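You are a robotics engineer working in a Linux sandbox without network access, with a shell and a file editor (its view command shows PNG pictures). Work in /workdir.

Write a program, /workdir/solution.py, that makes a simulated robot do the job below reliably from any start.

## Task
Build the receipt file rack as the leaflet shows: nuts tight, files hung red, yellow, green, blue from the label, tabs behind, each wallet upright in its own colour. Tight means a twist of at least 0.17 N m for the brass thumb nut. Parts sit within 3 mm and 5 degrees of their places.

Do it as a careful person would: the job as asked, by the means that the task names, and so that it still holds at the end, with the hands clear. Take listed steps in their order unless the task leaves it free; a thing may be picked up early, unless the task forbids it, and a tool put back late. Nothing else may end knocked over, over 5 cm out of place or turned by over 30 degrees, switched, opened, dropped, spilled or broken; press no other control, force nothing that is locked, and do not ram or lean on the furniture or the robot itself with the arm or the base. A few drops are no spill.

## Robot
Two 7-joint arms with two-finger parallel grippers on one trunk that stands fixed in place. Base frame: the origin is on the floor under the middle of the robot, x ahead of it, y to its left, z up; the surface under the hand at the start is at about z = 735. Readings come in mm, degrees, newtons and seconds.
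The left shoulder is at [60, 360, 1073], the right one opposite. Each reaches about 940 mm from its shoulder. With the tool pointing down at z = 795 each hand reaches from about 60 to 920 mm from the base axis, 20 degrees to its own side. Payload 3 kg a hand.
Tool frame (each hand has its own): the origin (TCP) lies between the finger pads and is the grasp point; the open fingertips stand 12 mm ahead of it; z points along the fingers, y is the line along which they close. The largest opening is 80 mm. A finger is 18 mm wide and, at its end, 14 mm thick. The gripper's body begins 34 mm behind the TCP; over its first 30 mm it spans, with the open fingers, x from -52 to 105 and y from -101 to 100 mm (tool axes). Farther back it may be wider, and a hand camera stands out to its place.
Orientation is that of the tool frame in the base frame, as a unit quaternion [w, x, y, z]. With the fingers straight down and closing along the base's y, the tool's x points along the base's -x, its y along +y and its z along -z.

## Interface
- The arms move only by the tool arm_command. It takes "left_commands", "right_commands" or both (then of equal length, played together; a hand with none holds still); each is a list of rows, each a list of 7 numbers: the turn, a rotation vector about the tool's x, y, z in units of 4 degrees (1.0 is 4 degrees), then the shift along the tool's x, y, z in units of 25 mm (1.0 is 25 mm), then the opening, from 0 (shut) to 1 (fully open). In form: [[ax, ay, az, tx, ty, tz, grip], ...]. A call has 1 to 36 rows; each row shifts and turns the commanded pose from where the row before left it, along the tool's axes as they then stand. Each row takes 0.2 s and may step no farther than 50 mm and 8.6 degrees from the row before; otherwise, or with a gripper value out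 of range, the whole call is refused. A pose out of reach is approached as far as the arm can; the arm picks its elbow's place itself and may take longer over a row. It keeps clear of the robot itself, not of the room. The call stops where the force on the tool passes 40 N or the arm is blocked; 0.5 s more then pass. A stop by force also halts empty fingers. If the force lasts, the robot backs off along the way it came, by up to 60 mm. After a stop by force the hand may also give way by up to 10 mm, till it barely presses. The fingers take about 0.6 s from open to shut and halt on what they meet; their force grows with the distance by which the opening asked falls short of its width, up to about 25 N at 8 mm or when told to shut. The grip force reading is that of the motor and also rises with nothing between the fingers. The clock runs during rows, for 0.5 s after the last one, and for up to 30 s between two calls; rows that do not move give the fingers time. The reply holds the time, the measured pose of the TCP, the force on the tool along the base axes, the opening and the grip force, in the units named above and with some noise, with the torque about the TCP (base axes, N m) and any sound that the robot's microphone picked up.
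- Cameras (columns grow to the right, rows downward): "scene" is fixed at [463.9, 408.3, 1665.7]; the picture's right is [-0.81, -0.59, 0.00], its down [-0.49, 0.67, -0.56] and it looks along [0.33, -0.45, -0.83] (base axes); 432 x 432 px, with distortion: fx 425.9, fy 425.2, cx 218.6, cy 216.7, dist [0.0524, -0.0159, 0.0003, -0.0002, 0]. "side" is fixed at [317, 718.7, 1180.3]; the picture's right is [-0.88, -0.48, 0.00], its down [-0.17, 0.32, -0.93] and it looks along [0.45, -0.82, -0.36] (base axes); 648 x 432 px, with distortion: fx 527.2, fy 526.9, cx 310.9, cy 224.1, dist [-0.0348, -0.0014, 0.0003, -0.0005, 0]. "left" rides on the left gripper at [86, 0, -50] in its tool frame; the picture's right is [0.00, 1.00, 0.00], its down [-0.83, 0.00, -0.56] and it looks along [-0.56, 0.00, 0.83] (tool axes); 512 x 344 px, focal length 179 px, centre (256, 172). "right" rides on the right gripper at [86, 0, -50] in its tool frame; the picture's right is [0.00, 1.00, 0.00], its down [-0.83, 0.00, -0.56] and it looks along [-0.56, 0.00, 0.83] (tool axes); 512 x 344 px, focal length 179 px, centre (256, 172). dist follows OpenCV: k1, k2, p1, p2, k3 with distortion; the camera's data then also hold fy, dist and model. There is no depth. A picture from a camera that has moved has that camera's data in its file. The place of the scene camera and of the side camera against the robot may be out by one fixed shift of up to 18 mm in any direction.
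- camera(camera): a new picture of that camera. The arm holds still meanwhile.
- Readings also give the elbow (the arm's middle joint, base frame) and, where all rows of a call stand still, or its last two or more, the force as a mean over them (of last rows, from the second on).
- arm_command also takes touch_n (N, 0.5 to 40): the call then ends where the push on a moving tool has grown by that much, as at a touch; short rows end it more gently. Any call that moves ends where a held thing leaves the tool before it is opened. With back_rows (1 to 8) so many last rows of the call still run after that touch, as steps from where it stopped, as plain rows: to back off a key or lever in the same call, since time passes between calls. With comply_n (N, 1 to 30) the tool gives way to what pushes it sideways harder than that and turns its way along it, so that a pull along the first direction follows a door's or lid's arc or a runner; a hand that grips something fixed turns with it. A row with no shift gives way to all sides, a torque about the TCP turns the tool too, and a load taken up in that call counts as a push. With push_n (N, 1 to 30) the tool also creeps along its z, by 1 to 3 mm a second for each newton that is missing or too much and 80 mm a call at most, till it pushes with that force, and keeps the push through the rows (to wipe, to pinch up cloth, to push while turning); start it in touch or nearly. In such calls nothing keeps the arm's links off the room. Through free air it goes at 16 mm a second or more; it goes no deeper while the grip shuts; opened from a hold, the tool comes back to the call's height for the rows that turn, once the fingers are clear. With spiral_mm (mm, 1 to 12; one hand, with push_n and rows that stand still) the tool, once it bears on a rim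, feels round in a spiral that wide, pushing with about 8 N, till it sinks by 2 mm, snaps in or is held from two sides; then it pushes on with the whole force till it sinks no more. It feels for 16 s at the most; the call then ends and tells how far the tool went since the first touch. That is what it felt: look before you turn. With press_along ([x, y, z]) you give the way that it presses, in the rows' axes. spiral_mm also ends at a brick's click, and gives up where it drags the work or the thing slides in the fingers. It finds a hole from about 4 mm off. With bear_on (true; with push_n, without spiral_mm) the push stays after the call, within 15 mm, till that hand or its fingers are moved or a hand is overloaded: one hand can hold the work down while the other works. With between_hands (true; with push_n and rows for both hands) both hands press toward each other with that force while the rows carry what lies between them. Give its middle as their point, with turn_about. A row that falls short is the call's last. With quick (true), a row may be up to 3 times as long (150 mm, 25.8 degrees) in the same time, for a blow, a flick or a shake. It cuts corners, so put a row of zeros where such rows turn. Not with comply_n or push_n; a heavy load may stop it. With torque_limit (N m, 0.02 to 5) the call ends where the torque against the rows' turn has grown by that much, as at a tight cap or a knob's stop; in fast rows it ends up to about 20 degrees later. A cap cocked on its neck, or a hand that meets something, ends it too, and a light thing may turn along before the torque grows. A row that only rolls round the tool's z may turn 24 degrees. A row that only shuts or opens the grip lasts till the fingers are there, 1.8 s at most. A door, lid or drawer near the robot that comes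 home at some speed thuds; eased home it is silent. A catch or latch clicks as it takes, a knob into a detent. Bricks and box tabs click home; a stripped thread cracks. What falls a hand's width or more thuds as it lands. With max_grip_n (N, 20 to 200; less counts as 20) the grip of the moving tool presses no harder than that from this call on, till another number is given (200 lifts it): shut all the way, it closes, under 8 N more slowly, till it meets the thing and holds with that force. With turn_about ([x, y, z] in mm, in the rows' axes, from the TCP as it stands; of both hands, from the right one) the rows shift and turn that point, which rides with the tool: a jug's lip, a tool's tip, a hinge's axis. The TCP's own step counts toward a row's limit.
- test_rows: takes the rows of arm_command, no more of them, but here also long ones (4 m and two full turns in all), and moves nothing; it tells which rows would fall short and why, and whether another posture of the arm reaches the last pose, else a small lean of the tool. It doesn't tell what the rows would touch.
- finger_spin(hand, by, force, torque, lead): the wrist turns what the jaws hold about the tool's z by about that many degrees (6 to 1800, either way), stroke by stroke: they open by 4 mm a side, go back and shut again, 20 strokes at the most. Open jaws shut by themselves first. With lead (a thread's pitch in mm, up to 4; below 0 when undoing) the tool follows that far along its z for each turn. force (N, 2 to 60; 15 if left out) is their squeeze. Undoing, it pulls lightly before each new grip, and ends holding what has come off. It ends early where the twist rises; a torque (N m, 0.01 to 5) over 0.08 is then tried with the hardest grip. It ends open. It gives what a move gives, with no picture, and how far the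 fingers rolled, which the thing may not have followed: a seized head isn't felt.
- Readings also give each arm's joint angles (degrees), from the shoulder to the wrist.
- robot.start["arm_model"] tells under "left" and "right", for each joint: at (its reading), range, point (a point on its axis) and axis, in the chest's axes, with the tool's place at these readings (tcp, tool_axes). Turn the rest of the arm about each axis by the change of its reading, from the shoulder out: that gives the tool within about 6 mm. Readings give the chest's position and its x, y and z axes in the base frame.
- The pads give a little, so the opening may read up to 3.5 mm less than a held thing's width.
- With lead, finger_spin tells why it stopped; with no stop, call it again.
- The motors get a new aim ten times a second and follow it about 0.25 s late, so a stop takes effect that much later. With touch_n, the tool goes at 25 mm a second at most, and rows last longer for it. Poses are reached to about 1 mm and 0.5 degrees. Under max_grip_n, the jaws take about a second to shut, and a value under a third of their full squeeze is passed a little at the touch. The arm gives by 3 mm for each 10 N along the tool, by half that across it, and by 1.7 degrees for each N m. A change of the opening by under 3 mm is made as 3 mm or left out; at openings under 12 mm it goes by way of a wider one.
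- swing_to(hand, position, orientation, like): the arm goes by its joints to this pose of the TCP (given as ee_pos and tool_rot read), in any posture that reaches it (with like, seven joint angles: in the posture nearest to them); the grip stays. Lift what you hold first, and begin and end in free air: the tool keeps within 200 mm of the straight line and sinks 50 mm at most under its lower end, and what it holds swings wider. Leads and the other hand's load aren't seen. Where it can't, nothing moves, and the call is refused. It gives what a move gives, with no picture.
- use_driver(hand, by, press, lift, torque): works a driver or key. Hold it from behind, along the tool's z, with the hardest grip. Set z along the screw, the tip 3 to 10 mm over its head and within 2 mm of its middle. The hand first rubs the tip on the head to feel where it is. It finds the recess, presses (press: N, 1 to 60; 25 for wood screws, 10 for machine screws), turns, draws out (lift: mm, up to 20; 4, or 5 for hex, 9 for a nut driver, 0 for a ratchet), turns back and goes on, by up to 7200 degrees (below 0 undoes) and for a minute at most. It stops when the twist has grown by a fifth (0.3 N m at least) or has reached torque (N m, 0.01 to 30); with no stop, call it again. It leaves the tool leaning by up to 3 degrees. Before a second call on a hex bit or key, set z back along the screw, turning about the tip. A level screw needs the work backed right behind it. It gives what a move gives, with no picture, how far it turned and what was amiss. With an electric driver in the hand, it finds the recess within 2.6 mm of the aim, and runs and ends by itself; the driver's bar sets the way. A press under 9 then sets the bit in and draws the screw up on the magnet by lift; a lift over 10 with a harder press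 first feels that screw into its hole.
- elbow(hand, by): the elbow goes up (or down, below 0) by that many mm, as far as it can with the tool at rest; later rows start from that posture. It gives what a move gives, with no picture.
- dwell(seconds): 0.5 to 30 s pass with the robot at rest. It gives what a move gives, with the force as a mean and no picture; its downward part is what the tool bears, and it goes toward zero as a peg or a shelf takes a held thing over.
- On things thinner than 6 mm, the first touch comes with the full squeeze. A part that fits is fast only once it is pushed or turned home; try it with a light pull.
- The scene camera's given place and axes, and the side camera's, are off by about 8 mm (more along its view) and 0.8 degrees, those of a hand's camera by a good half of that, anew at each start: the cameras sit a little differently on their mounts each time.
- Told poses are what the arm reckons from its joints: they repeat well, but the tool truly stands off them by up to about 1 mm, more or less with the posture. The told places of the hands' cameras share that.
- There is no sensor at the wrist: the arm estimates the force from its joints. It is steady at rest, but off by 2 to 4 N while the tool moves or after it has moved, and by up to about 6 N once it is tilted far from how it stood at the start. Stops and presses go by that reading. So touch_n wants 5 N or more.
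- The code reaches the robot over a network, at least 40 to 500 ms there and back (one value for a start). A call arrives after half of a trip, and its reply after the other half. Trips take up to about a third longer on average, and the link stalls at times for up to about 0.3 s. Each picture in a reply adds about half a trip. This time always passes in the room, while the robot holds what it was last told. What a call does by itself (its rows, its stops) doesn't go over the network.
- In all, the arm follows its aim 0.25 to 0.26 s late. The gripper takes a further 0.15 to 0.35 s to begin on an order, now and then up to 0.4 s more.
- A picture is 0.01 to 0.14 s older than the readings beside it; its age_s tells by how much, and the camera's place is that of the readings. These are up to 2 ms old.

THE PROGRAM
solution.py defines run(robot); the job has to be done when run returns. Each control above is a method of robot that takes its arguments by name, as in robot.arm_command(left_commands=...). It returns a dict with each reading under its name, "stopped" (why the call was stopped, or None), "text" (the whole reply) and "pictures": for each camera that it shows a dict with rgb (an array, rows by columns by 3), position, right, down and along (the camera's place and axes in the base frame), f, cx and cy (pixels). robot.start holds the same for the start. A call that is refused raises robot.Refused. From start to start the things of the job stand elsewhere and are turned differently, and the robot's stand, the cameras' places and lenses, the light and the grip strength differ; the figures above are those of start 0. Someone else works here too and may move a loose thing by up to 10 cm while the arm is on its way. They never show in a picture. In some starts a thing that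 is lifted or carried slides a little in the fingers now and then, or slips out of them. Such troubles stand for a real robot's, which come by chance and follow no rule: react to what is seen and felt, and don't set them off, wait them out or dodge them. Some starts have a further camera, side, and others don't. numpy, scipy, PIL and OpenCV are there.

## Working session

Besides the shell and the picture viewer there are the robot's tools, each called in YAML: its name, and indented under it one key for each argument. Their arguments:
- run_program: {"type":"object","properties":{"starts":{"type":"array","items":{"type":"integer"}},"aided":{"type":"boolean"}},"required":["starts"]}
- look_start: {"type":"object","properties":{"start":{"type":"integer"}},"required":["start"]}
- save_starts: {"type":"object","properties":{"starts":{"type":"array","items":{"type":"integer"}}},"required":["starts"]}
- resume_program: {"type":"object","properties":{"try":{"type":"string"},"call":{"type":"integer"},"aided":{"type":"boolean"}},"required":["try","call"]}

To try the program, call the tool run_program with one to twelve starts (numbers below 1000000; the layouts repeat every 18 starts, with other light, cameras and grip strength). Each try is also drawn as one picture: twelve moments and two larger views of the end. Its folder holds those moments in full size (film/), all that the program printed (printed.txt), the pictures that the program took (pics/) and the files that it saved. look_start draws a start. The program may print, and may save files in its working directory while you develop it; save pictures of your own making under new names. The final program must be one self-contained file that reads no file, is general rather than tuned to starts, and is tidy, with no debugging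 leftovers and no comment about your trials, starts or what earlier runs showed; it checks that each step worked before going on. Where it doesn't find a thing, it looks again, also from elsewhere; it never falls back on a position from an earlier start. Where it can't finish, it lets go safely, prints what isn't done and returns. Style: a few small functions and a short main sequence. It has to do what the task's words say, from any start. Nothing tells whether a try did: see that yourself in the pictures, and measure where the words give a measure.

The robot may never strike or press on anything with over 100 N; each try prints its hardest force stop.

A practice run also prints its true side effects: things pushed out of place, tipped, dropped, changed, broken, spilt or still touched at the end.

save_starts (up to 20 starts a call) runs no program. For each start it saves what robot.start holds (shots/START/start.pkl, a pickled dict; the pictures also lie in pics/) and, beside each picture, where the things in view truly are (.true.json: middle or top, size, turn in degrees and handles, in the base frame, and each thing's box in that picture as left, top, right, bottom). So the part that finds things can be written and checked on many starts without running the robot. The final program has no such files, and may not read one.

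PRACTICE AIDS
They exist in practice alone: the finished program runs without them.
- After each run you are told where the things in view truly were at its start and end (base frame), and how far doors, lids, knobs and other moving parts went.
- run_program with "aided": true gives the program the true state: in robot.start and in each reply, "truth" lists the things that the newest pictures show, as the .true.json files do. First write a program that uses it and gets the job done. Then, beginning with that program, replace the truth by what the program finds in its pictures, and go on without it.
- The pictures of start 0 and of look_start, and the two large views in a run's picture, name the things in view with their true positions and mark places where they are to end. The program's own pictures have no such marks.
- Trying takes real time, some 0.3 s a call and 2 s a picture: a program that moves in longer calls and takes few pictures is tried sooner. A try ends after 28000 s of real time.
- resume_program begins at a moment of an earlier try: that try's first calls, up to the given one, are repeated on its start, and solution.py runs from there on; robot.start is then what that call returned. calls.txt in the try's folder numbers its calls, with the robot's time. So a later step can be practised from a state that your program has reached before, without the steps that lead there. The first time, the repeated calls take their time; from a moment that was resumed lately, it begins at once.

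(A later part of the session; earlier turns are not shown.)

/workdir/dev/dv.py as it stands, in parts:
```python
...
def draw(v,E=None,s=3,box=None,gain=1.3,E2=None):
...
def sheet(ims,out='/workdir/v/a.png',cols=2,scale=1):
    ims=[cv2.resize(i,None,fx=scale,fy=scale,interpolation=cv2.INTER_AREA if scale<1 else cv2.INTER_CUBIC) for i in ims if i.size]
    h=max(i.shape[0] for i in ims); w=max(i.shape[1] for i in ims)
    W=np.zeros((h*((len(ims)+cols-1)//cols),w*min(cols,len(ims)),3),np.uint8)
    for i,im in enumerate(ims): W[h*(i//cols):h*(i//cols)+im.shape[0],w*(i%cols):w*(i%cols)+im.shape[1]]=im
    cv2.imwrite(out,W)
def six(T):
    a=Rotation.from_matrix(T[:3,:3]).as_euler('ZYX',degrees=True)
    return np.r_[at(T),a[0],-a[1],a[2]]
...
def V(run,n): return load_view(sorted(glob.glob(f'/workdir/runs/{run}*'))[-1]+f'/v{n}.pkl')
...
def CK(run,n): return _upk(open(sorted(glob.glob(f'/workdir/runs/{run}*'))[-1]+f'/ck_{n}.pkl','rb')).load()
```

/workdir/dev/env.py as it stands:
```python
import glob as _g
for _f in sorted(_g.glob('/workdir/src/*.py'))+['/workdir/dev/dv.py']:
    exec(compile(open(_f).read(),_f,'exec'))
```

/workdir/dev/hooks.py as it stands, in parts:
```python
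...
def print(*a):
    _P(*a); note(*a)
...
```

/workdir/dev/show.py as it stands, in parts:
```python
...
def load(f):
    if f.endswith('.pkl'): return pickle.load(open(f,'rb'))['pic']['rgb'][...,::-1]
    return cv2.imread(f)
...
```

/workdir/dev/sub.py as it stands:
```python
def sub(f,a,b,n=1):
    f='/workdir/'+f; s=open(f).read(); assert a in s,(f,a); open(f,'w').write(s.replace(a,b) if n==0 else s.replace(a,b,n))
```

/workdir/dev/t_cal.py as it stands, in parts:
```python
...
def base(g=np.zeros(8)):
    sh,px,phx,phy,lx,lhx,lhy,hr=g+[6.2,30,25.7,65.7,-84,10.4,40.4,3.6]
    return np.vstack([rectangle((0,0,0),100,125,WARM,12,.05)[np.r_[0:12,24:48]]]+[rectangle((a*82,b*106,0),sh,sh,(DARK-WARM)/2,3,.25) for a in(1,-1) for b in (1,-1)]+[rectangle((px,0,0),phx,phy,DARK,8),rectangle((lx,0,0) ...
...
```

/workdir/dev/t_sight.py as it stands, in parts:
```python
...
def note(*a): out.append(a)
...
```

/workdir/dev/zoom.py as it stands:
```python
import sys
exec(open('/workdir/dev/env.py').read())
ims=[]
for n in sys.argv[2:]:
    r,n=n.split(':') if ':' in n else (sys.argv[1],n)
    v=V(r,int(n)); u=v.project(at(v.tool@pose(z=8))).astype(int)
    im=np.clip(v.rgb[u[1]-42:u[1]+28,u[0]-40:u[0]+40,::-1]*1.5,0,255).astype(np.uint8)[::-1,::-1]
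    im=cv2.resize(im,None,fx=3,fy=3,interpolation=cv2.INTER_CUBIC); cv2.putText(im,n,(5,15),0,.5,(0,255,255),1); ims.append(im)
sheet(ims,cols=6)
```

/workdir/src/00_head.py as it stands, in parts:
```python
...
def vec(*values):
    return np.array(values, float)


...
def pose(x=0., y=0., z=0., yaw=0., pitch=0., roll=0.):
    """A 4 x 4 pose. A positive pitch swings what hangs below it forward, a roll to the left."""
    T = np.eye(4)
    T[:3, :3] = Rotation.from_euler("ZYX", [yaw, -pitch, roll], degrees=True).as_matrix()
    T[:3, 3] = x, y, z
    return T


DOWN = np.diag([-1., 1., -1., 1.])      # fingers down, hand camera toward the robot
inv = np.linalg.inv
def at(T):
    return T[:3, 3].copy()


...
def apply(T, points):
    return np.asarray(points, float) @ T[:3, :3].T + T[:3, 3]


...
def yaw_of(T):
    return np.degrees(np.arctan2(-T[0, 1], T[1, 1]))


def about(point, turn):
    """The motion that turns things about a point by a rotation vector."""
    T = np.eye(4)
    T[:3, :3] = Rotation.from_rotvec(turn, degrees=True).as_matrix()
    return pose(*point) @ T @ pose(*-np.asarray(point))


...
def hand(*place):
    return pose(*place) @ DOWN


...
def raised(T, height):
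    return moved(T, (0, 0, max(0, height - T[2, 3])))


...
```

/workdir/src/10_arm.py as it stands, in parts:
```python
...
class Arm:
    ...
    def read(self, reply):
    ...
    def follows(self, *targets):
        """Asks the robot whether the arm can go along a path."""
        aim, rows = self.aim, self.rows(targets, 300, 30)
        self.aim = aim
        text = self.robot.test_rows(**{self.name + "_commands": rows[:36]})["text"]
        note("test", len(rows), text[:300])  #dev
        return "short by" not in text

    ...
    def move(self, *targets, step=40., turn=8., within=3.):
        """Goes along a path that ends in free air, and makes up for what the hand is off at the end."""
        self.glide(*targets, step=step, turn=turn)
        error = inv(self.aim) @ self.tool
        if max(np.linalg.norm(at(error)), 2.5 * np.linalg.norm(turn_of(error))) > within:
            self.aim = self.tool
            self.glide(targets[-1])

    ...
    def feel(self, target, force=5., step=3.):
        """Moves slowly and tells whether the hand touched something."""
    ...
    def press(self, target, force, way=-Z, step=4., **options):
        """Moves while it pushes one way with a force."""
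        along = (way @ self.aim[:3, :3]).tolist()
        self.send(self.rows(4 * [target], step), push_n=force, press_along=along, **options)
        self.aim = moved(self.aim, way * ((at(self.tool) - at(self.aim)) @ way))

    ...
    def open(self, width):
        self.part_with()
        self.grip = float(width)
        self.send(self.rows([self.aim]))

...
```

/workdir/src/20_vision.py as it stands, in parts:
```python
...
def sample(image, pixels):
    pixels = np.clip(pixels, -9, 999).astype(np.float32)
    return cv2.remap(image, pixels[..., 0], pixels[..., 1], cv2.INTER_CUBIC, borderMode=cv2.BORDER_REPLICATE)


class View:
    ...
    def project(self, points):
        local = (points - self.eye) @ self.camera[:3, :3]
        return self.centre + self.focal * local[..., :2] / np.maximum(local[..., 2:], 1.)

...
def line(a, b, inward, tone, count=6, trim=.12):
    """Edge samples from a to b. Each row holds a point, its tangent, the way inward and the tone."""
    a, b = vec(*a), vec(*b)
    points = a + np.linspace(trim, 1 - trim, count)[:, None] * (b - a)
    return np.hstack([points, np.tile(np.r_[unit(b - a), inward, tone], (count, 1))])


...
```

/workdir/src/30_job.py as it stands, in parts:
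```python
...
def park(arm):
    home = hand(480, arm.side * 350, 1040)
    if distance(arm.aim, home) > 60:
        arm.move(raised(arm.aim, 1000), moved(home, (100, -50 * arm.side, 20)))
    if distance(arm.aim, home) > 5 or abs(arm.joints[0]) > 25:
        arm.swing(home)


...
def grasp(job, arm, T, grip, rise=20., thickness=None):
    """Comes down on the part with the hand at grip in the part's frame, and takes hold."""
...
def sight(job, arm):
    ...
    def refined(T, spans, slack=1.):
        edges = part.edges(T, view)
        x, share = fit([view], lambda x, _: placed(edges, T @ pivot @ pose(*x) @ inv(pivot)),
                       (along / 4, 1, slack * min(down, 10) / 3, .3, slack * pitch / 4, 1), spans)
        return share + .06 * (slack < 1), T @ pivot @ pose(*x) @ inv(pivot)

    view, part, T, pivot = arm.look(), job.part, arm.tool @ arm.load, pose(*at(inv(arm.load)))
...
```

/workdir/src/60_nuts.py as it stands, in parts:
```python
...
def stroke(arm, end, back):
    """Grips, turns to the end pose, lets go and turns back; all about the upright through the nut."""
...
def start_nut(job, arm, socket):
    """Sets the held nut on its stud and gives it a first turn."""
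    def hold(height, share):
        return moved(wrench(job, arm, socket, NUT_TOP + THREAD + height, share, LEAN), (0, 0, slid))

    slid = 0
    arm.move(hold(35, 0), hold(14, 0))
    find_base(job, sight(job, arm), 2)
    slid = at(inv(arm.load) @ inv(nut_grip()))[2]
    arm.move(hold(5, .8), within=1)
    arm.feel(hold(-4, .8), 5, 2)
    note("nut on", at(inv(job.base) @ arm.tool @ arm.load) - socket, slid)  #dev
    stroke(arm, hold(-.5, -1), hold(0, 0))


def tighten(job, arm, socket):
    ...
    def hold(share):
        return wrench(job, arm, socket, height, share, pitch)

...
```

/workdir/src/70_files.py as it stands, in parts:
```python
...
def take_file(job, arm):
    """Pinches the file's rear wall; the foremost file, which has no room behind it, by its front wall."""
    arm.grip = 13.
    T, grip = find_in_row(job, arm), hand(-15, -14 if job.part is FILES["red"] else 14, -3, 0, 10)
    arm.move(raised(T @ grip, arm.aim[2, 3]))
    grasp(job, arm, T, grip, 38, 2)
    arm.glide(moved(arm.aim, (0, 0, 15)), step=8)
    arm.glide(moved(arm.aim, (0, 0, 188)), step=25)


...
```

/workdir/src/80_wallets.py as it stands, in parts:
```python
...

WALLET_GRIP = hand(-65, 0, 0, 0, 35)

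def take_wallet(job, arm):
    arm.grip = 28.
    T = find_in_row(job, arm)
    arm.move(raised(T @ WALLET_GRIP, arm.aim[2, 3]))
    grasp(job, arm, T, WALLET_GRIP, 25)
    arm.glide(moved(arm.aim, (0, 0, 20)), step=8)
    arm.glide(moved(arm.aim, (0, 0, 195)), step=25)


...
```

resume_program:
  try: "044_start62"
  call: 298
  aided: true

```text
start 62: the program ran to its end; ended at 545 s after 60 calls; force stops 0; side effects: fr nut1 is still touched; picture: runs/047_start62/film.png
truly, at the start (base frame, mm): granite weight middle [623.0, -286.0, 759.0], turned -12.0 degrees; square post middle [720.0, -118.0, 826.0], turned -90.0 degrees; square post middle [775.0, -118.0, 826.0], turned -90.0 degrees; square post middle [830.0, -118.0, 826.0], turned -90.0 degrees; square post middle [885.0, -118.0, 826.0], turned -90.0 degrees; file rail middle [610.0, 64.0, 755.0], turned -90.0 degrees; file rail middle [657.0, 64.0, 755.0], turned -90.0 degrees; red receipt file middle [795.0, 337.0, 817.0], turned 0.0 degrees; red paper wallet middle [810.0, -233.0, 812.0], turned 0.0 degrees; yellow receipt file middle [795.0, 469.0, 817.0], turned 0.0 degrees; yellow paper wallet middle [810.0, -337.0, 812.0], turned 0.0 degrees; green receipt file middle [795.0, 271.0, 817.0], turned 0.0 degrees; green paper wallet middle [810.0, -181.0, 812.0], turned 0.0 degrees; blue receipt file middle [795.0, 403.0, 817.0], turned 0.0 degrees; blue paper wallet middle [810.0, -285.0, 812.0], turned 0.0 degrees; brass thumb nut middle [630.0, 429.0, 751.0], turned -90.0 degrees
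truly, at the end (base frame, mm): granite weight middle [803.0, 64.0, 765.0], turned 90.0 degrees; square post middle [856.0, 170.0, 832.0], turned -89.0 degrees; square post middle [690.0, 169.0, 832.0], turned -90.0 degrees; square post middle [690.0, -43.0, 832.0], turned -90.0 degrees; square post middle [854.0, -43.0, 832.0], turned -90.0 degrees; file rail middle [772.0, -41.0, 905.0], turned 180.0 degrees; file rail middle [774.0, 169.0, 905.0], turned 0.0 degrees; red receipt file middle [795.0, 337.0, 817.0], turned 0.0 degrees; red paper wallet middle [810.0, -233.0, 812.0], turned 0.0 degrees; yellow receipt file middle [795.0, 469.0, 817.0], turned 0.0 degrees; yellow paper wallet middle [810.0, -337.0, 812.0], turned 0.0 degrees; green receipt file middle [795.0, 271.0, 817.0], turned 0.0 degrees; green paper wallet middle [810.0, -181.0, 812.0], turned 0.0 degrees; blue receipt file middle [795.0, 403.0, 817.0], turned 0.0 degrees; blue paper wallet middle [810.0, -285.0, 812.0], turned 0.0 degrees; brass thumb nut middle [630.0, 429.0, 751.0], turned -90.0 degrees
```

```bash
cd /workdir; grep -E "TRIAL|workdir|tmp|FAIL" runs/047*/log.txt; python3 dev/zoom.py 046 $(grep TRIAL runs/046*/log.txt | awk '{print $(NF-0)}' >/dev/null; ls runs/046*/v*.pkl | sed 's/.*\/v//;s/.pkl//' | sort -n | awk 'NR%2==0') $(ls runs/047*/v*.pkl | sed 's/.*\/v//;s/.pkl//' | sort -n | awk 'NR%2==0{print "047:"$1}')
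```

```text
[298] /workdir/runs/047_start62
[306] TRIAL press [ 0. -4.  0.] -0.5 [1.88 1.68] 303 306 [ 1.3  1.  -1.2]
[316] TRIAL press [ 0.  -3.2  0. ] -0.5 [1.78 0.88] 313 316 [ 2.5  0.7 -2.3]
[326] TRIAL press [ 0.  -2.6  0. ] -0.5 [3.08 2.58] 323 326 [ 1.   0.7 -1.8]
[336] TRIAL press [ 0. -2.  0.] -0.5 [2.58 2.08] 333 336 [ 1.4  0.8 -1.8]
[346] TRIAL press [ 0.  -1.5  0. ] -0.5 [2.78 2.28] 343 346 [ 1.4  1.1 -3.6]
[356] TRIAL press [ 0. -1.  0.] -0.5 [3.08 2.58] 353 356 [ 1.5  1.4 -1.8]
```

View /workdir/v/a.png

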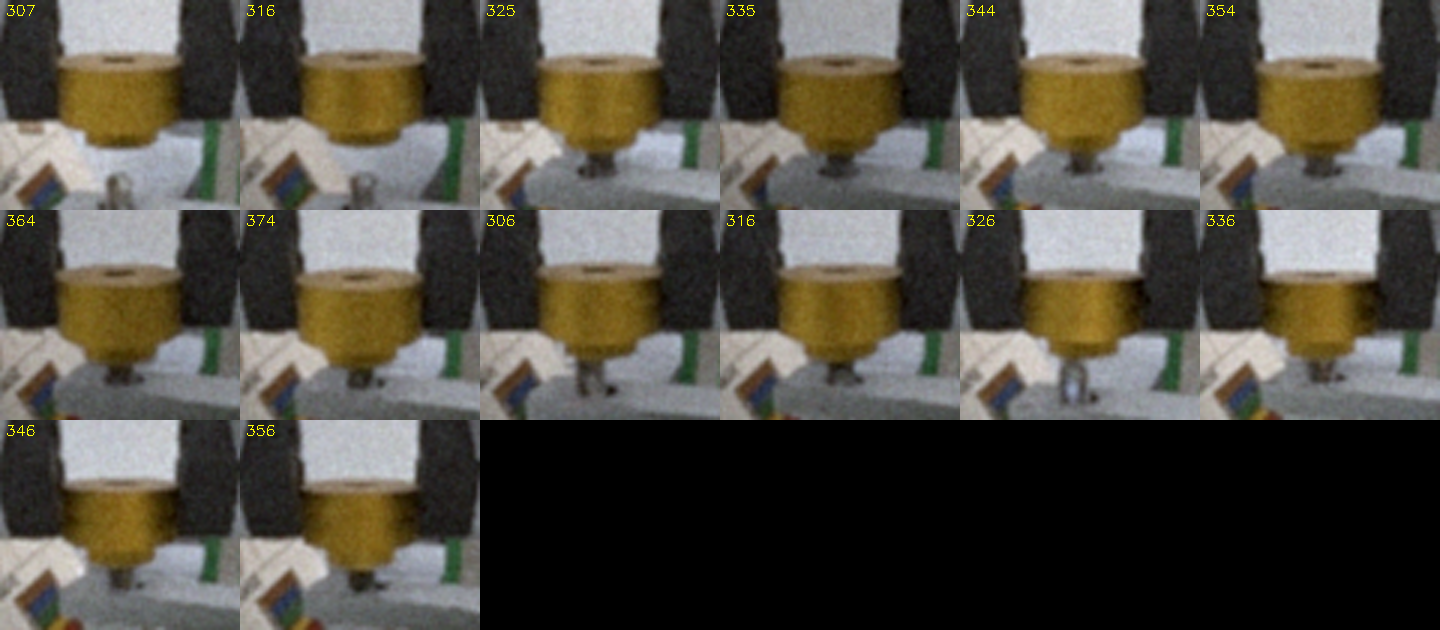

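```bash
cd /workdir && cat dev/sub.py && python3 - <<'E'
exec(open('dev/sub.py').read())
sub('src/60_nuts.py','''    """Sets the held nut on its stud and gives it a first turn."""''','''    """Presses the held nut on its stud and gives it a first turn."""''')
sub('src/60_nuts.py','''    arm.move(hold(5, .8), within=1)
    arm.feel(hold(-4, .8), 5, 2)
    note("nut on", at(inv(job.base) @ arm.tool @ arm.load) - socket, slid)  #dev
    stroke(arm, hold(-.5, -1), hold(0, 0))
''','''    arm.move(hold(5, .8), within=1)
    arm.feel(hold(-2, .8), 5, 2)
    arm.press(about(at(arm.aim), Z * (yaw_of(hold(0, -1)) - yaw_of(arm.aim))) @ arm.aim, 6)
    note("nut on", at(inv(job.base) @ arm.tool @ arm.load) - socket, slid)  #dev
    arm.open(32)
''')
sub('src/80_wallets.py','hand(-65, 0, 0, 0, 35)','hand(-65, 0, -12, 0, 35)')
sub('src/80_wallets.py','grasp(job, arm, T, WALLET_GRIP, 25)','grasp(job, arm, T, WALLET_GRIP, 37)')
sub('src/70_files.py','else 14, -3, 0, 10)','else 14, -8, 0, 10)')
sub('src/70_files.py','grasp(job, arm, T, grip, 38, 2)','grasp(job, arm, T, grip, 43, 2)')
sub('src/30_job.py','''        return share + .06 * (slack < 1), T @ pivot @ pose(*x) @ inv(pivot)
''','''        T = T @ pivot @ pose(*x) @ inv(pivot)
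        return share + .06 * (slack < 1) - .1 * (at(inv(arm.tool @ arm.load) @ T)[2] > 4), T
''')
E
grep -n "yaw_of(hold" src/60_nuts.py
cat > dev/cfg.py <<'E'
FIRST='-'
def experiment(job):
    job.kit=job.base=pose(800,14,766)
    arm=job.right; park(job.left); park(arm)
    for y in (-400,-300,-200,-100):
        out=[]
        for phi in (-75,-60,-45,-30,-15,15,30,45,60,75):
            s=np.sign(phi); T=hand(520,y,750,phi-90*s,0,90*s); before=T@pose(z=-35)
            ok=arm.follows(raised(before,1020),before,T,raised(T,900),hand(600,y,900,phi-90*s),hand(600,y,900,0,30))
            out.append(f'{phi}:{"ok" if ok else "--"}')
        note('MAP',y,*out)
    for y,phi in ((-250,-45),(-250,45),(-250,65)):
        s=np.sign(phi); T=hand(505,y,770,phi-90*s,0,90*s); before=T@pose(z=-35)
        try:
            for t in (raised(before,1020),before,T,raised(T,900),hand(560,y,950,phi-90*s),hand(560,y,950,0,30)):
                arm.move(t); note('GO',y,phi,six(arm.tool@DOWN).round(),vec(*arm.elbow).round(),vec(*arm.joints).round())
        except Trouble as e: note('X',e)
        arm.aim=arm.tool; park(arm)
E
dev/build.sh dev
```

```text
def sub(f,a,b,n=1):
    f='/workdir/'+f; s=open(f).read(); assert a in s,(f,a); open(f,'w').write(s.replace(a,b) if n==0 else s.replace(a,b,n))
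102:    arm.press(about(at(arm.aim), Z * (yaw_of(hold(0, -1)) - yaw_of(arm.aim))) @ arm.aim, 6)
125:                height -= (yaw_of(hold(1)) - yaw_of(hold(-1))) / 360
1737 solution.py
```

run_program:
  starts: [1]
  aided: true

```text
start 1: the program ran to its end; ended at 97 s after 81 calls; force stops 0; side effects: none; picture: runs/048_start1/film.png
truly, at the start (base frame, mm): granite weight middle [612.0, -281.0, 759.0], turned 171.0 degrees; square post middle [720.0, -168.0, 826.0], turned -90.0 degrees; square post middle [775.0, -168.0, 826.0], turned -90.0 degrees; square post middle [830.0, -168.0, 826.0], turned -90.0 degrees; square post middle [885.0, -168.0, 826.0], turned -90.0 degrees; file rail middle [610.0, 14.0, 755.0], turned -90.0 degrees; file rail middle [657.0, 14.0, 755.0], turned -90.0 degrees; red receipt file middle [795.0, 287.0, 817.0], turned 0.0 degrees; red paper wallet middle [810.0, -283.0, 812.0], turned 0.0 degrees; yellow receipt file middle [795.0, 419.0, 817.0], turned 0.0 degrees; yellow paper wallet middle [810.0, -387.0, 812.0], turned 0.0 degrees; green receipt file middle [795.0, 221.0, 817.0], turned 0.0 degrees; green paper wallet middle [810.0, -231.0, 812.0], turned 0.0 degrees; blue receipt file middle [795.0, 353.0, 817.0], turned 0.0 degrees; blue paper wallet middle [810.0, -335.0, 812.0], turned 0.0 degrees; brass thumb nut middle [630.0, 379.0, 751.0], turned -90.0 degrees
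truly, at the end (base frame, mm): granite weight middle [612.0, -281.0, 759.0], turned 171.0 degrees; square post middle [720.0, -168.0, 826.0], turned -90.0 degrees; square post middle [775.0, -168.0, 826.0], turned -90.0 degrees; square post middle [830.0, -168.0, 826.0], turned -90.0 degrees; square post middle [885.0, -168.0, 826.0], turned -90.0 degrees; file rail middle [610.0, 14.0, 755.0], turned -90.0 degrees; file rail middle [657.0, 14.0, 755.0], turned -90.0 degrees; red receipt file middle [795.0, 287.0, 817.0], turned 0.0 degrees; red paper wallet middle [810.0, -283.0, 812.0], turned 0.0 degrees; yellow receipt file middle [795.0, 419.0, 817.0], turned 0.0 degrees; yellow paper wallet middle [810.0, -387.0, 812.0], turned 0.0 degrees; green receipt file middle [795.0, 221.0, 817.0], turned 0.0 degrees; green paper wallet middle [810.0, -231.0, 812.0], turned 0.0 degrees; blue receipt file middle [795.0, 353.0, 817.0], turned 0.0 degrees; blue paper wallet middle [810.0, -335.0, 812.0], turned 0.0 degrees; brass thumb nut middle [630.0, 379.0, 751.0], turned -90.0 degrees
```

```bash
cd /workdir && grep -E "MAP|GO|X |elbow|FAIL" runs/048*/log.txt | cut -c1-200; grep "test" runs/048*/log.txt | sed -n '13,17p' | cut -c1-330
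```

```text
[14] MAP -400 -75:ok -60:ok -45:ok -30:ok -15:-- 15:ok 30:ok 45:ok 60:ok 75:ok
[24] MAP -300 -75:ok -60:ok -45:ok -30:ok -15:ok 15:-- 30:ok 45:ok 60:ok 75:ok
[34] MAP -200 -75:ok -60:ok -45:ok -30:ok -15:ok 15:-- 30:ok 45:ok 60:ok 75:ok
[44] MAP -100 -75:ok -60:ok -45:ok -30:ok -15:ok 15:-- 30:-- 45:ok 60:ok 75:ok
[47] GO -250 -45 [ 480. -225. 1020.   45.   -0.  -90.] [ 121. -301. 1388.] [  3.   1.  43. 150. -89.  91.  60.]
[48] GO -250 -45 [ 480. -225.  770.   45.    0.  -90.] [ 336. -254. 1212.] [  13.   52.   29.  132. -104.  112.   85.]
[49] GO -250 -45 [ 504. -250.  770.   45.    0.  -90.] [ 338. -269. 1217.] [  11.   50.   27.  132. -108.  109.   83.]
[50] GO -250 -45 [ 504. -251.  900.   45.   -0.  -90.] [ 254. -296. 1328.] [   5.   26.   35.  144. -102.  101.   74.]
[52] GO -250 -45 [ 560. -250.  950.   45.   -0.    0.] [ 164. -351. 1383.] [-21.   4.  33. 133.  -3.  43. -30.]
[54] GO -250 -45 [ 560. -250.  950.   -0.   30.    0.] [ 145. -354. 1388.] [-26.   1.  32. 147. -54.   4.  59.]
[60] GO -250 45 [ 480. -275. 1020.  -45.   -0.   90.] [  53. -406. 1396.] [ 20. -17. -29. 166. 120.  68. -70.]
[61] GO -250 45 [ 480. -274.  770.  -45.   -0.   91.] [ 340. -317. 1235.] [ 15.  46. -21. 149. 133. 111. -89.]
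[62] GO -250 45 [ 506. -250.  770.  -45.   -0.   90.] [ 336. -304. 1239.] [ 17.  46. -19. 146. 138. 107. -87.]
[63] GO -250 45 [ 505. -250.  900.  -45.   -0.   90.] [ 223. -336. 1355.] [ 20.  16. -24. 158. 132.  90. -80.]
[65] GO -250 45 [ 561. -250.  950.  -45.   -0.   -0.] [ 160. -332. 1383.] [ 30.   4. -18. 133.   2.  43.  56.]
[67] GO -250 45 [ 560. -250.  951.    0.   30.   -0.] [ 144. -351. 1388.] [ 26.   0. -20. 148. -54.   3.  58.]
[72] GO -250 65 [ 490. -282. 1020.  -25.   -0.   90.] [ 115. -389. 1394.] [ 13.  -4. -30. 155.  97.  84. -62.]
[73] GO -250 65 [ 491. -282.  770.  -25.    0.   90.] [ 347. -356. 1230.] [  7.  48. -21. 137. 107. 106. -88.]
[74] GO -250 65 [ 507. -250.  770.  -25.    0.   90.] [ 344. -343. 1233.] [  9.  47. -18. 136. 111. 103. -86.]
[75] GO -250 65 [ 506. -250.  899.  -25.    0.   90.] [ 248. -352. 1340.] [ 12.  21. -23. 148. 107.  94. -76.]
[77] GO -250 65 [ 561. -250.  949.  -25.    0.    0.] [ 160. -331. 1383.] [ 30.   4. -18. 134.   2.  42.  36.]
[78] GO -250 65 [ 561. -251.  950.    0.   30.    0.] [ 145. -351. 1388.] [ 26.   1. -21. 148. -54.   3.  59.]
[17] test 15 every row is in reach
[18] test 17 every row is in reach
[19] test 17 every row is in reach
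[20] test 17 right hand would fall short: row 7, 10, 11, 13, 14, 15, 16 (row 7: joint 5 at its end (1 is at the shoulder); short by 188.0 mm and 0.0 degrees; another posture of the arm reaches the last pose)
[21] test 17 every row is in reach
```

```bash
cd /workdir && grep -hE "\] (wallet|filed) " runs/042_start{46,53,56,58}/log.txt | cut -c1-120; python3 - <<'E'
exec(open('/workdir/dev/env.py').read())
import re
ims=[]
for r in ('042_start46','042_start53'):
    L=open(f'/workdir/runs/{r}/log.txt').read()
    for n in re.findall(r'filed (\d+)',L):
        d=pickle.load(open(f'/workdir/runs/{r}/v{n}.pkl','rb'))
        print(r,n,[(t['name'][:6],t['centre'],t['yaw'],t['tilt']) for t in d['truth'] if 'wallet' in t['name'] and t['centre'][2]>830])
        ims.append(draw(V(r,n),s=1,gain=1.4)[100:,60:-60])
    n=re.findall(r'locate \w+ wallet (\d+)',L)[-1]; ims.append(draw(V(r,n),s=1,gain=1.4)[100:,60:-60])
sheet(ims,cols=4)
E
```

```text
[745] wallet [-0.38 -0.06 23.74 -0.34 -0.14 -0.16]
[751] filed 751
[773] wallet [-0.29  0.46 -0.05  0.14 -0.17 -0.15]
[779] filed 779
[803] wallet [-0.19  0.54  1.62  0.02  0.29  0.28]
[809] filed 809
[833] wallet [-0.19  0.27  0.16 -0.12 -0.4   0.1 ]
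[839] filed 839
[722] wallet [-0.55  0.32 23.72  0.29 -0.16  0.09]
[728] filed 728
[750] wallet [ 0.21  0.45  2.03  0.08  0.22 -0.04]
[756] filed 756
[780] wallet [ 0.68  0.15  0.56 -0.05 -0.2   0.18]
[785] filed 785
[808] wallet [ 0.16 -0.61  0.81 -0.15 -0.    0.06]
[814] filed 814
[821] wallet [-0.35  0.1  24.36  0.39 -0.1  -0.24]
[827] filed 827
[848] wallet [ 0.3   0.77  0.81  0.29  0.05 -0.14]
[853] filed 853
[873] wallet [ 0.63 -0.53  1.95 -0.32  0.08  0.04]
[878] filed 878
[939] wallet [ 0.31  0.07  2.63 -0.3   0.1  -0.02]
[945] filed 945
[769] wallet [ 0.37  0.31 24.17 -0.    0.04  0.12]
[775] filed 775
[796] wallet [ 0.56 -0.06  1.74  0.03  0.14  0.15]
[802] filed 802
[823] wallet [ 0.27  0.2   1.6   0.11  0.28 -0.05]
[828] filed 828
042_start46 751 [('blue p', [826.0, 9.0, 862.0], 89.0, 0)]
042_start46 779 [('green ', [790.0, 8.0, 862.0], 90.0, 0), ('blue p', [826.0, 9.0, 862.0], 89.0, 0)]
042_start46 809 [('yellow', [756.0, 10.0, 862.0], 90.0, 0), ('green ', [790.0, 8.0, 862.0], 90.0, 0), ('blue p', [826.0, 9.0, 862.0], 89.0, 0)]
042_start46 839 [('red pa', [722.0, 8.0, 862.0], 89.0, 0), ('yellow', [756.0, 10.0, 862.0], 90.0, 0), ('green ', [790.0, 8.0, 862.0], 90.0, 0), ('blue p', [826.0, 9.0, 862.0], 89.0, 0)]
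042_start53 728 [('blue p', [823.0, -39.0, 862.0], 90.0, 0)]
042_start53 756 [('green ', [790.0, -39.0, 862.0], 90.0, 0), ('blue p', [823.0, -39.0, 862.0], 90.0, 0)]
042_start53 785 [('yellow', [755.0, -37.0, 862.0], 90.0, 0), ('green ', [790.0, -39.0, 862.0], 90.0, 0), ('blue p', [823.0, -39.0, 862.0], 90.0, 0)]
042_start53 814 [('red pa', [722.0, -38.0, 862.0], 90.0, 0), ('yellow', [755.0, -37.0, 862.0], 90.0, 0), ('green ', [790.0, -39.0, 862.0], 90.0, 0), ('blue p', [823.0, -39.0, 862.0], 90.0, 0)]
```

View /workdir/v/a.png

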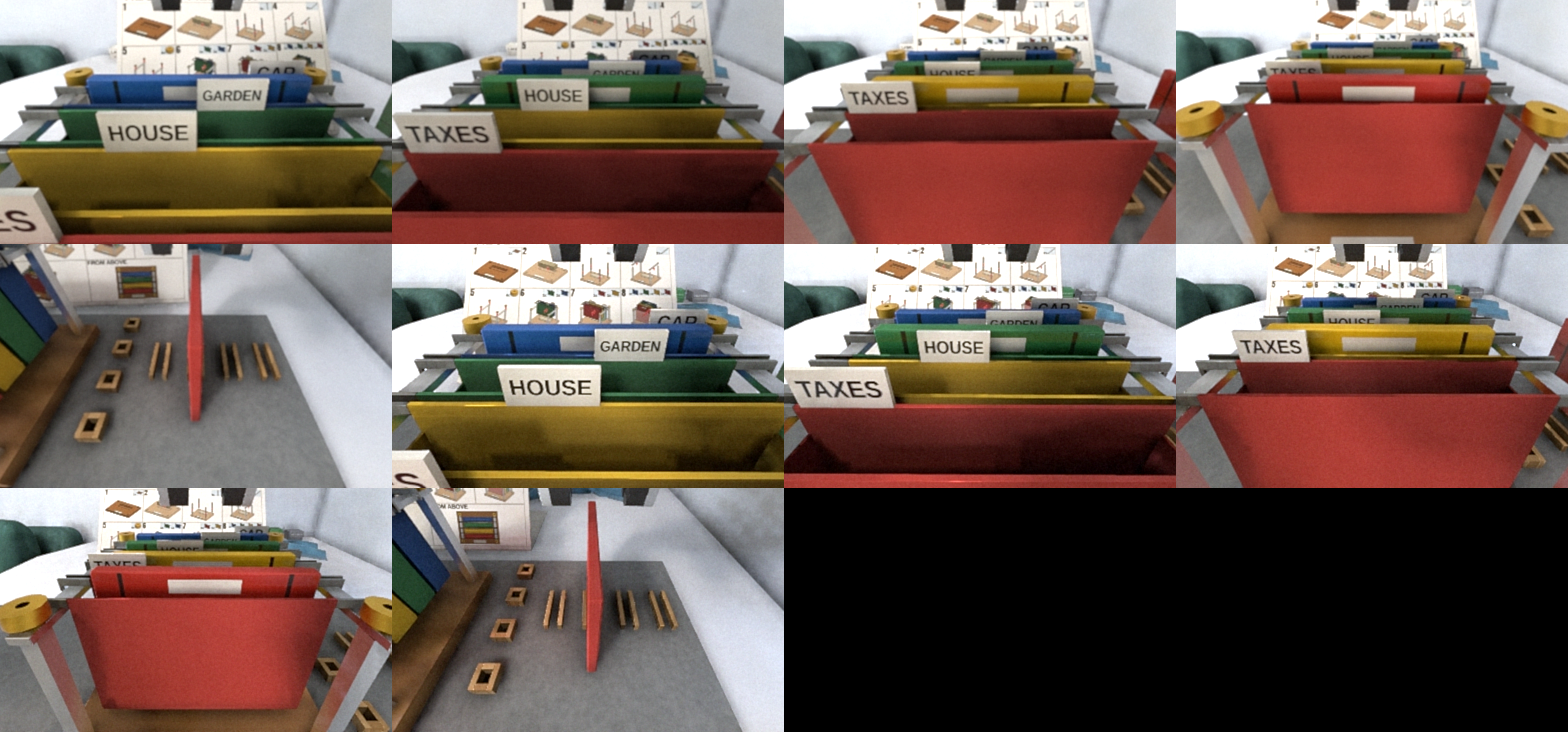

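```bash
cd /workdir && grep -E "match|hunted|LOST|TRUTH" runs/042_start58/log.txt | tail -22 | head -6 | cut -c1-200; grep -E "match|hunted|LOST|TRUTH" runs/043*/log.txt | head -5 | cut -c1-200; python3 - <<'E'
exec(open('/workdir/dev/env.py').read())
import re
ims=[]
for r in ('042_start58','043_start58'):
    L=open(f'/workdir/runs/{r}/log.txt').read()
    n=eval(re.findall(r'match red wallet (\[.*?\])',L)[0])
    ims+=[draw(V(r,k),s=1,gain=1.4) for k in n]
sheet(ims,cols=3)
E
```

```text
[841] LOST red wallet [ 810.36 -333.18  993.26   -0.07    0.02    0.14] 0.0 after 3.5 [ -0.6  -0.3 113.1]
[842] TRUTH [([771.0, -264.0, 763.0], -3.0, 89)]
[855] match red wallet [849, 852, 855] [ 771.38 -264.01  761.81  176.96    0.15  -91.72] 0.98 0.84 0.84
[855] hunted red wallet [ 774.98 -196.14  763.85   -3.04   -0.15  -88.28] 88.28
[856] TRUTH [([771.0, -264.0, 763.0], -3.0, 89)]
[869] match red wallet [863, 866, 869] [ 772.02 -263.92  761.72   -3.2    -0.65  -88.51] 0.99 0.89 0.83
[842] LOST red wallet [ 811.3  -334.29  999.04   -0.62   -0.09   -0.05] 0.0 after 3.4 [  0.4   0.  118.8]
[843] TRUTH [([775.0, -333.0, 812.0], -1.0, 0)]
[856] match red wallet [850, 853, 856] [ 775.01 -331.95  809.98   -0.65    0.8     0.22] 0.9 0.82 0.75
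[856] hunted red wallet [ 775.96 -331.7   741.99   -0.65    0.8  -179.78] 179.17
[857] TRUTH [([775.0, -332.0, 812.0], -1.0, 0)]
```

View /workdir/v/a.png

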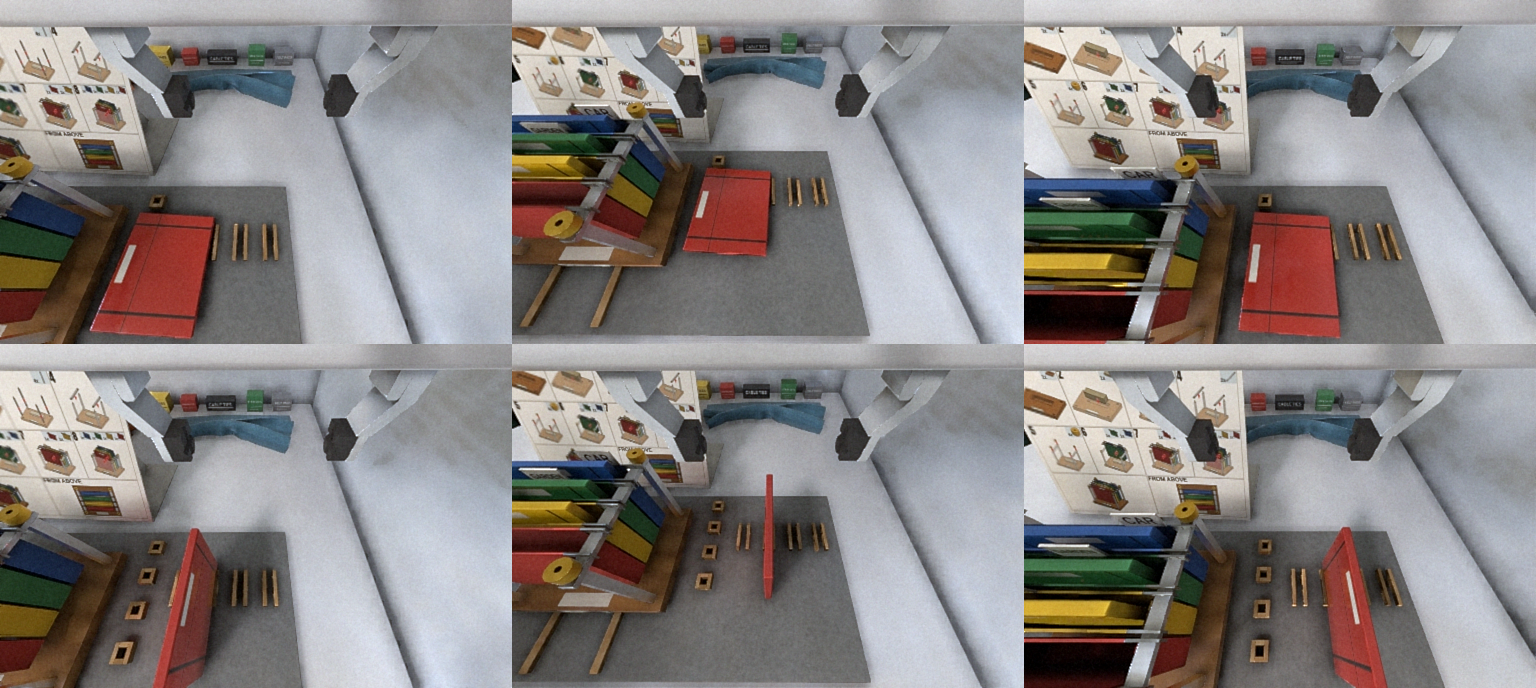

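```bash
cd /workdir && python3 - <<'E'
exec(open('/workdir/dev/env.py').read())
def rect(v,T,xs,zs,y=0,s=2):
    P=np.stack(np.meshgrid(np.arange(*xs,1/s),[y],np.arange(*zs,1/s)[::-1],indexing='ij'),-1)[:,0].transpose(1,0,2)
    return np.clip(sample(v.rgb,v.project(apply(T,P)))[...,::-1]*1.4,0,255).astype(np.uint8)
U=pose(775,-332,880,-.65); F=pose(774.98,-196.14,763.85,-3.04,-0.15,-88.28)
ims=[rect(V('043',850),U,(-100,100),(-150,15),-5.5),rect(V('043',856),U,(-100,100),(-150,15),5.5),rect(V('042_start58',855),F,(-100,100),(-150,15),-5.5)]
G=pose(800,-36,756)@pose(roll=-90)
ims+=[rect(V('043',853),G,(-100,100),(-440,-150),0,2)]
print(CK('042_start58','21')['job']['kit'][:3,3])
sheet(ims,cols=4)
E
```

```text
[800.54 -36.13 766.  ]
```

View /workdir/v/a.png

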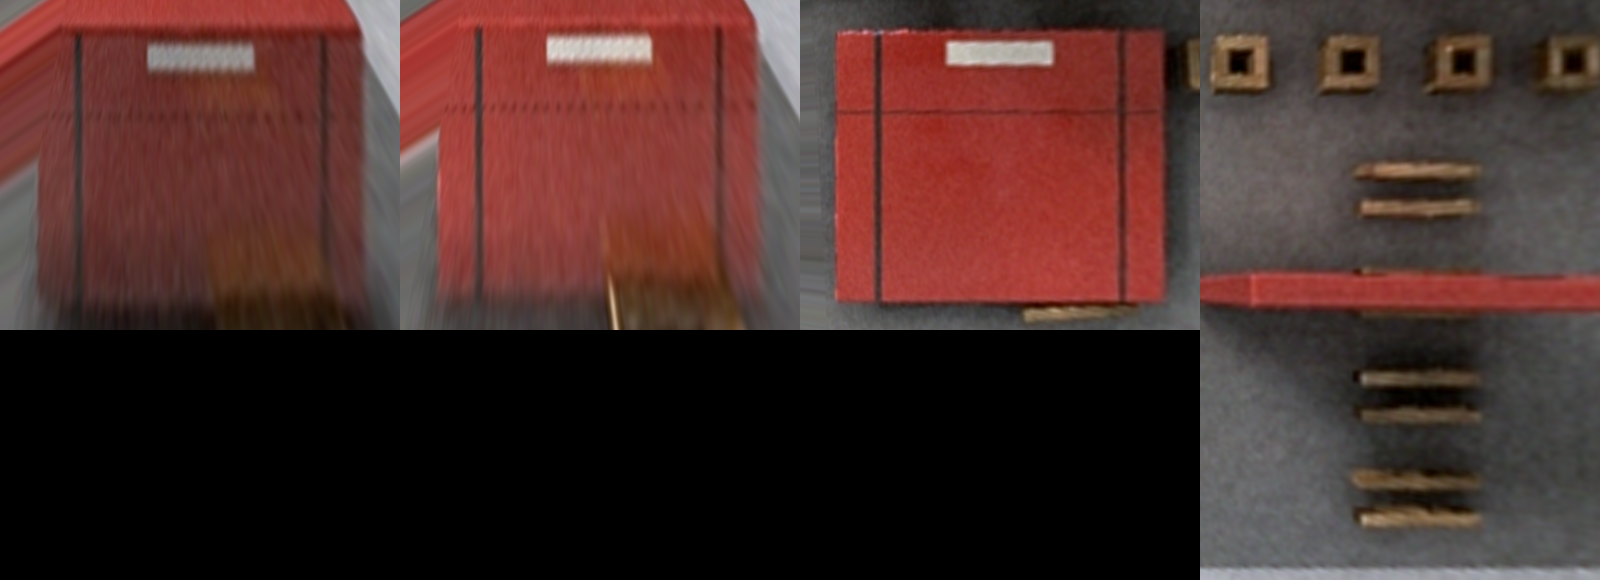

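```bash
cd /workdir && grep -E "\] file " runs/042_start53/log.txt | cut -c1-120; python3 - <<'E'
exec(open('/workdir/dev/env.py').read())
import re
def rect(v,T,xs,zs,y=0,s=3):
    P=np.stack(np.meshgrid(np.arange(*xs,1/s),[y],np.arange(*zs,1/s)[::-1],indexing='ij'),-1)[:,0].transpose(1,0,2)
    im=np.clip(sample(v.rgb,v.project(apply(T,P)))[...,::-1]*1.2,0,255).astype(np.uint8).copy()
    for x in range(-120,121,20): cv2.line(im,((x-xs[0])*s,0),((x-xs[0])*s,12),(0,0,255)); cv2.putText(im,str(x),((x-xs[0])*s-10,24),0,.35,(0,0,255))
    return im
L=open('/workdir/runs/042_start53/log.txt').read(); base=CK('042_start53','18')['job']['base']
rows=re.findall(r'\] file (\d+) \[(.*?)\]',L); last={}
for n,p in rows:
    p=np.array(p.split(),float); last[round(p[0]/17)]=(n,p)
ims=[rect(V('042_start53',n),base@pose(*p),(-130,130),(-20,35),14) for k,(n,p) in last.items() if k in (3,1,-1,-3)]
print([k for k in last]); sheet(ims,cols=2)
E
```

```text
[595] file 595 [-44.21   1.12 149.   -89.73   0.2    0.28] 0.94 0.72
[601] file 601 [ 51.15   1.02 149.   -90.05   0.25   0.28] 0.94 0.7
[628] file 628 [-44.95   1.06 148.99 -90.09   0.01   0.21] 0.95 0.69
[634] file 634 [ 17.52   0.4  149.   -89.87   0.1    0.11] 0.94 0.69
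[664] file 664 [-45.98   0.05 149.01 -89.93   0.12   0.19] 0.95 0.68
[670] file 670 [-16.87  -0.17 149.01 -89.88   0.31   0.31] 0.95 0.66
[698] file 698 [-51.07   0.89 149.   -89.5   -0.08   0.2 ] 0.95 0.59
[-3, 3, 1, -1]
```

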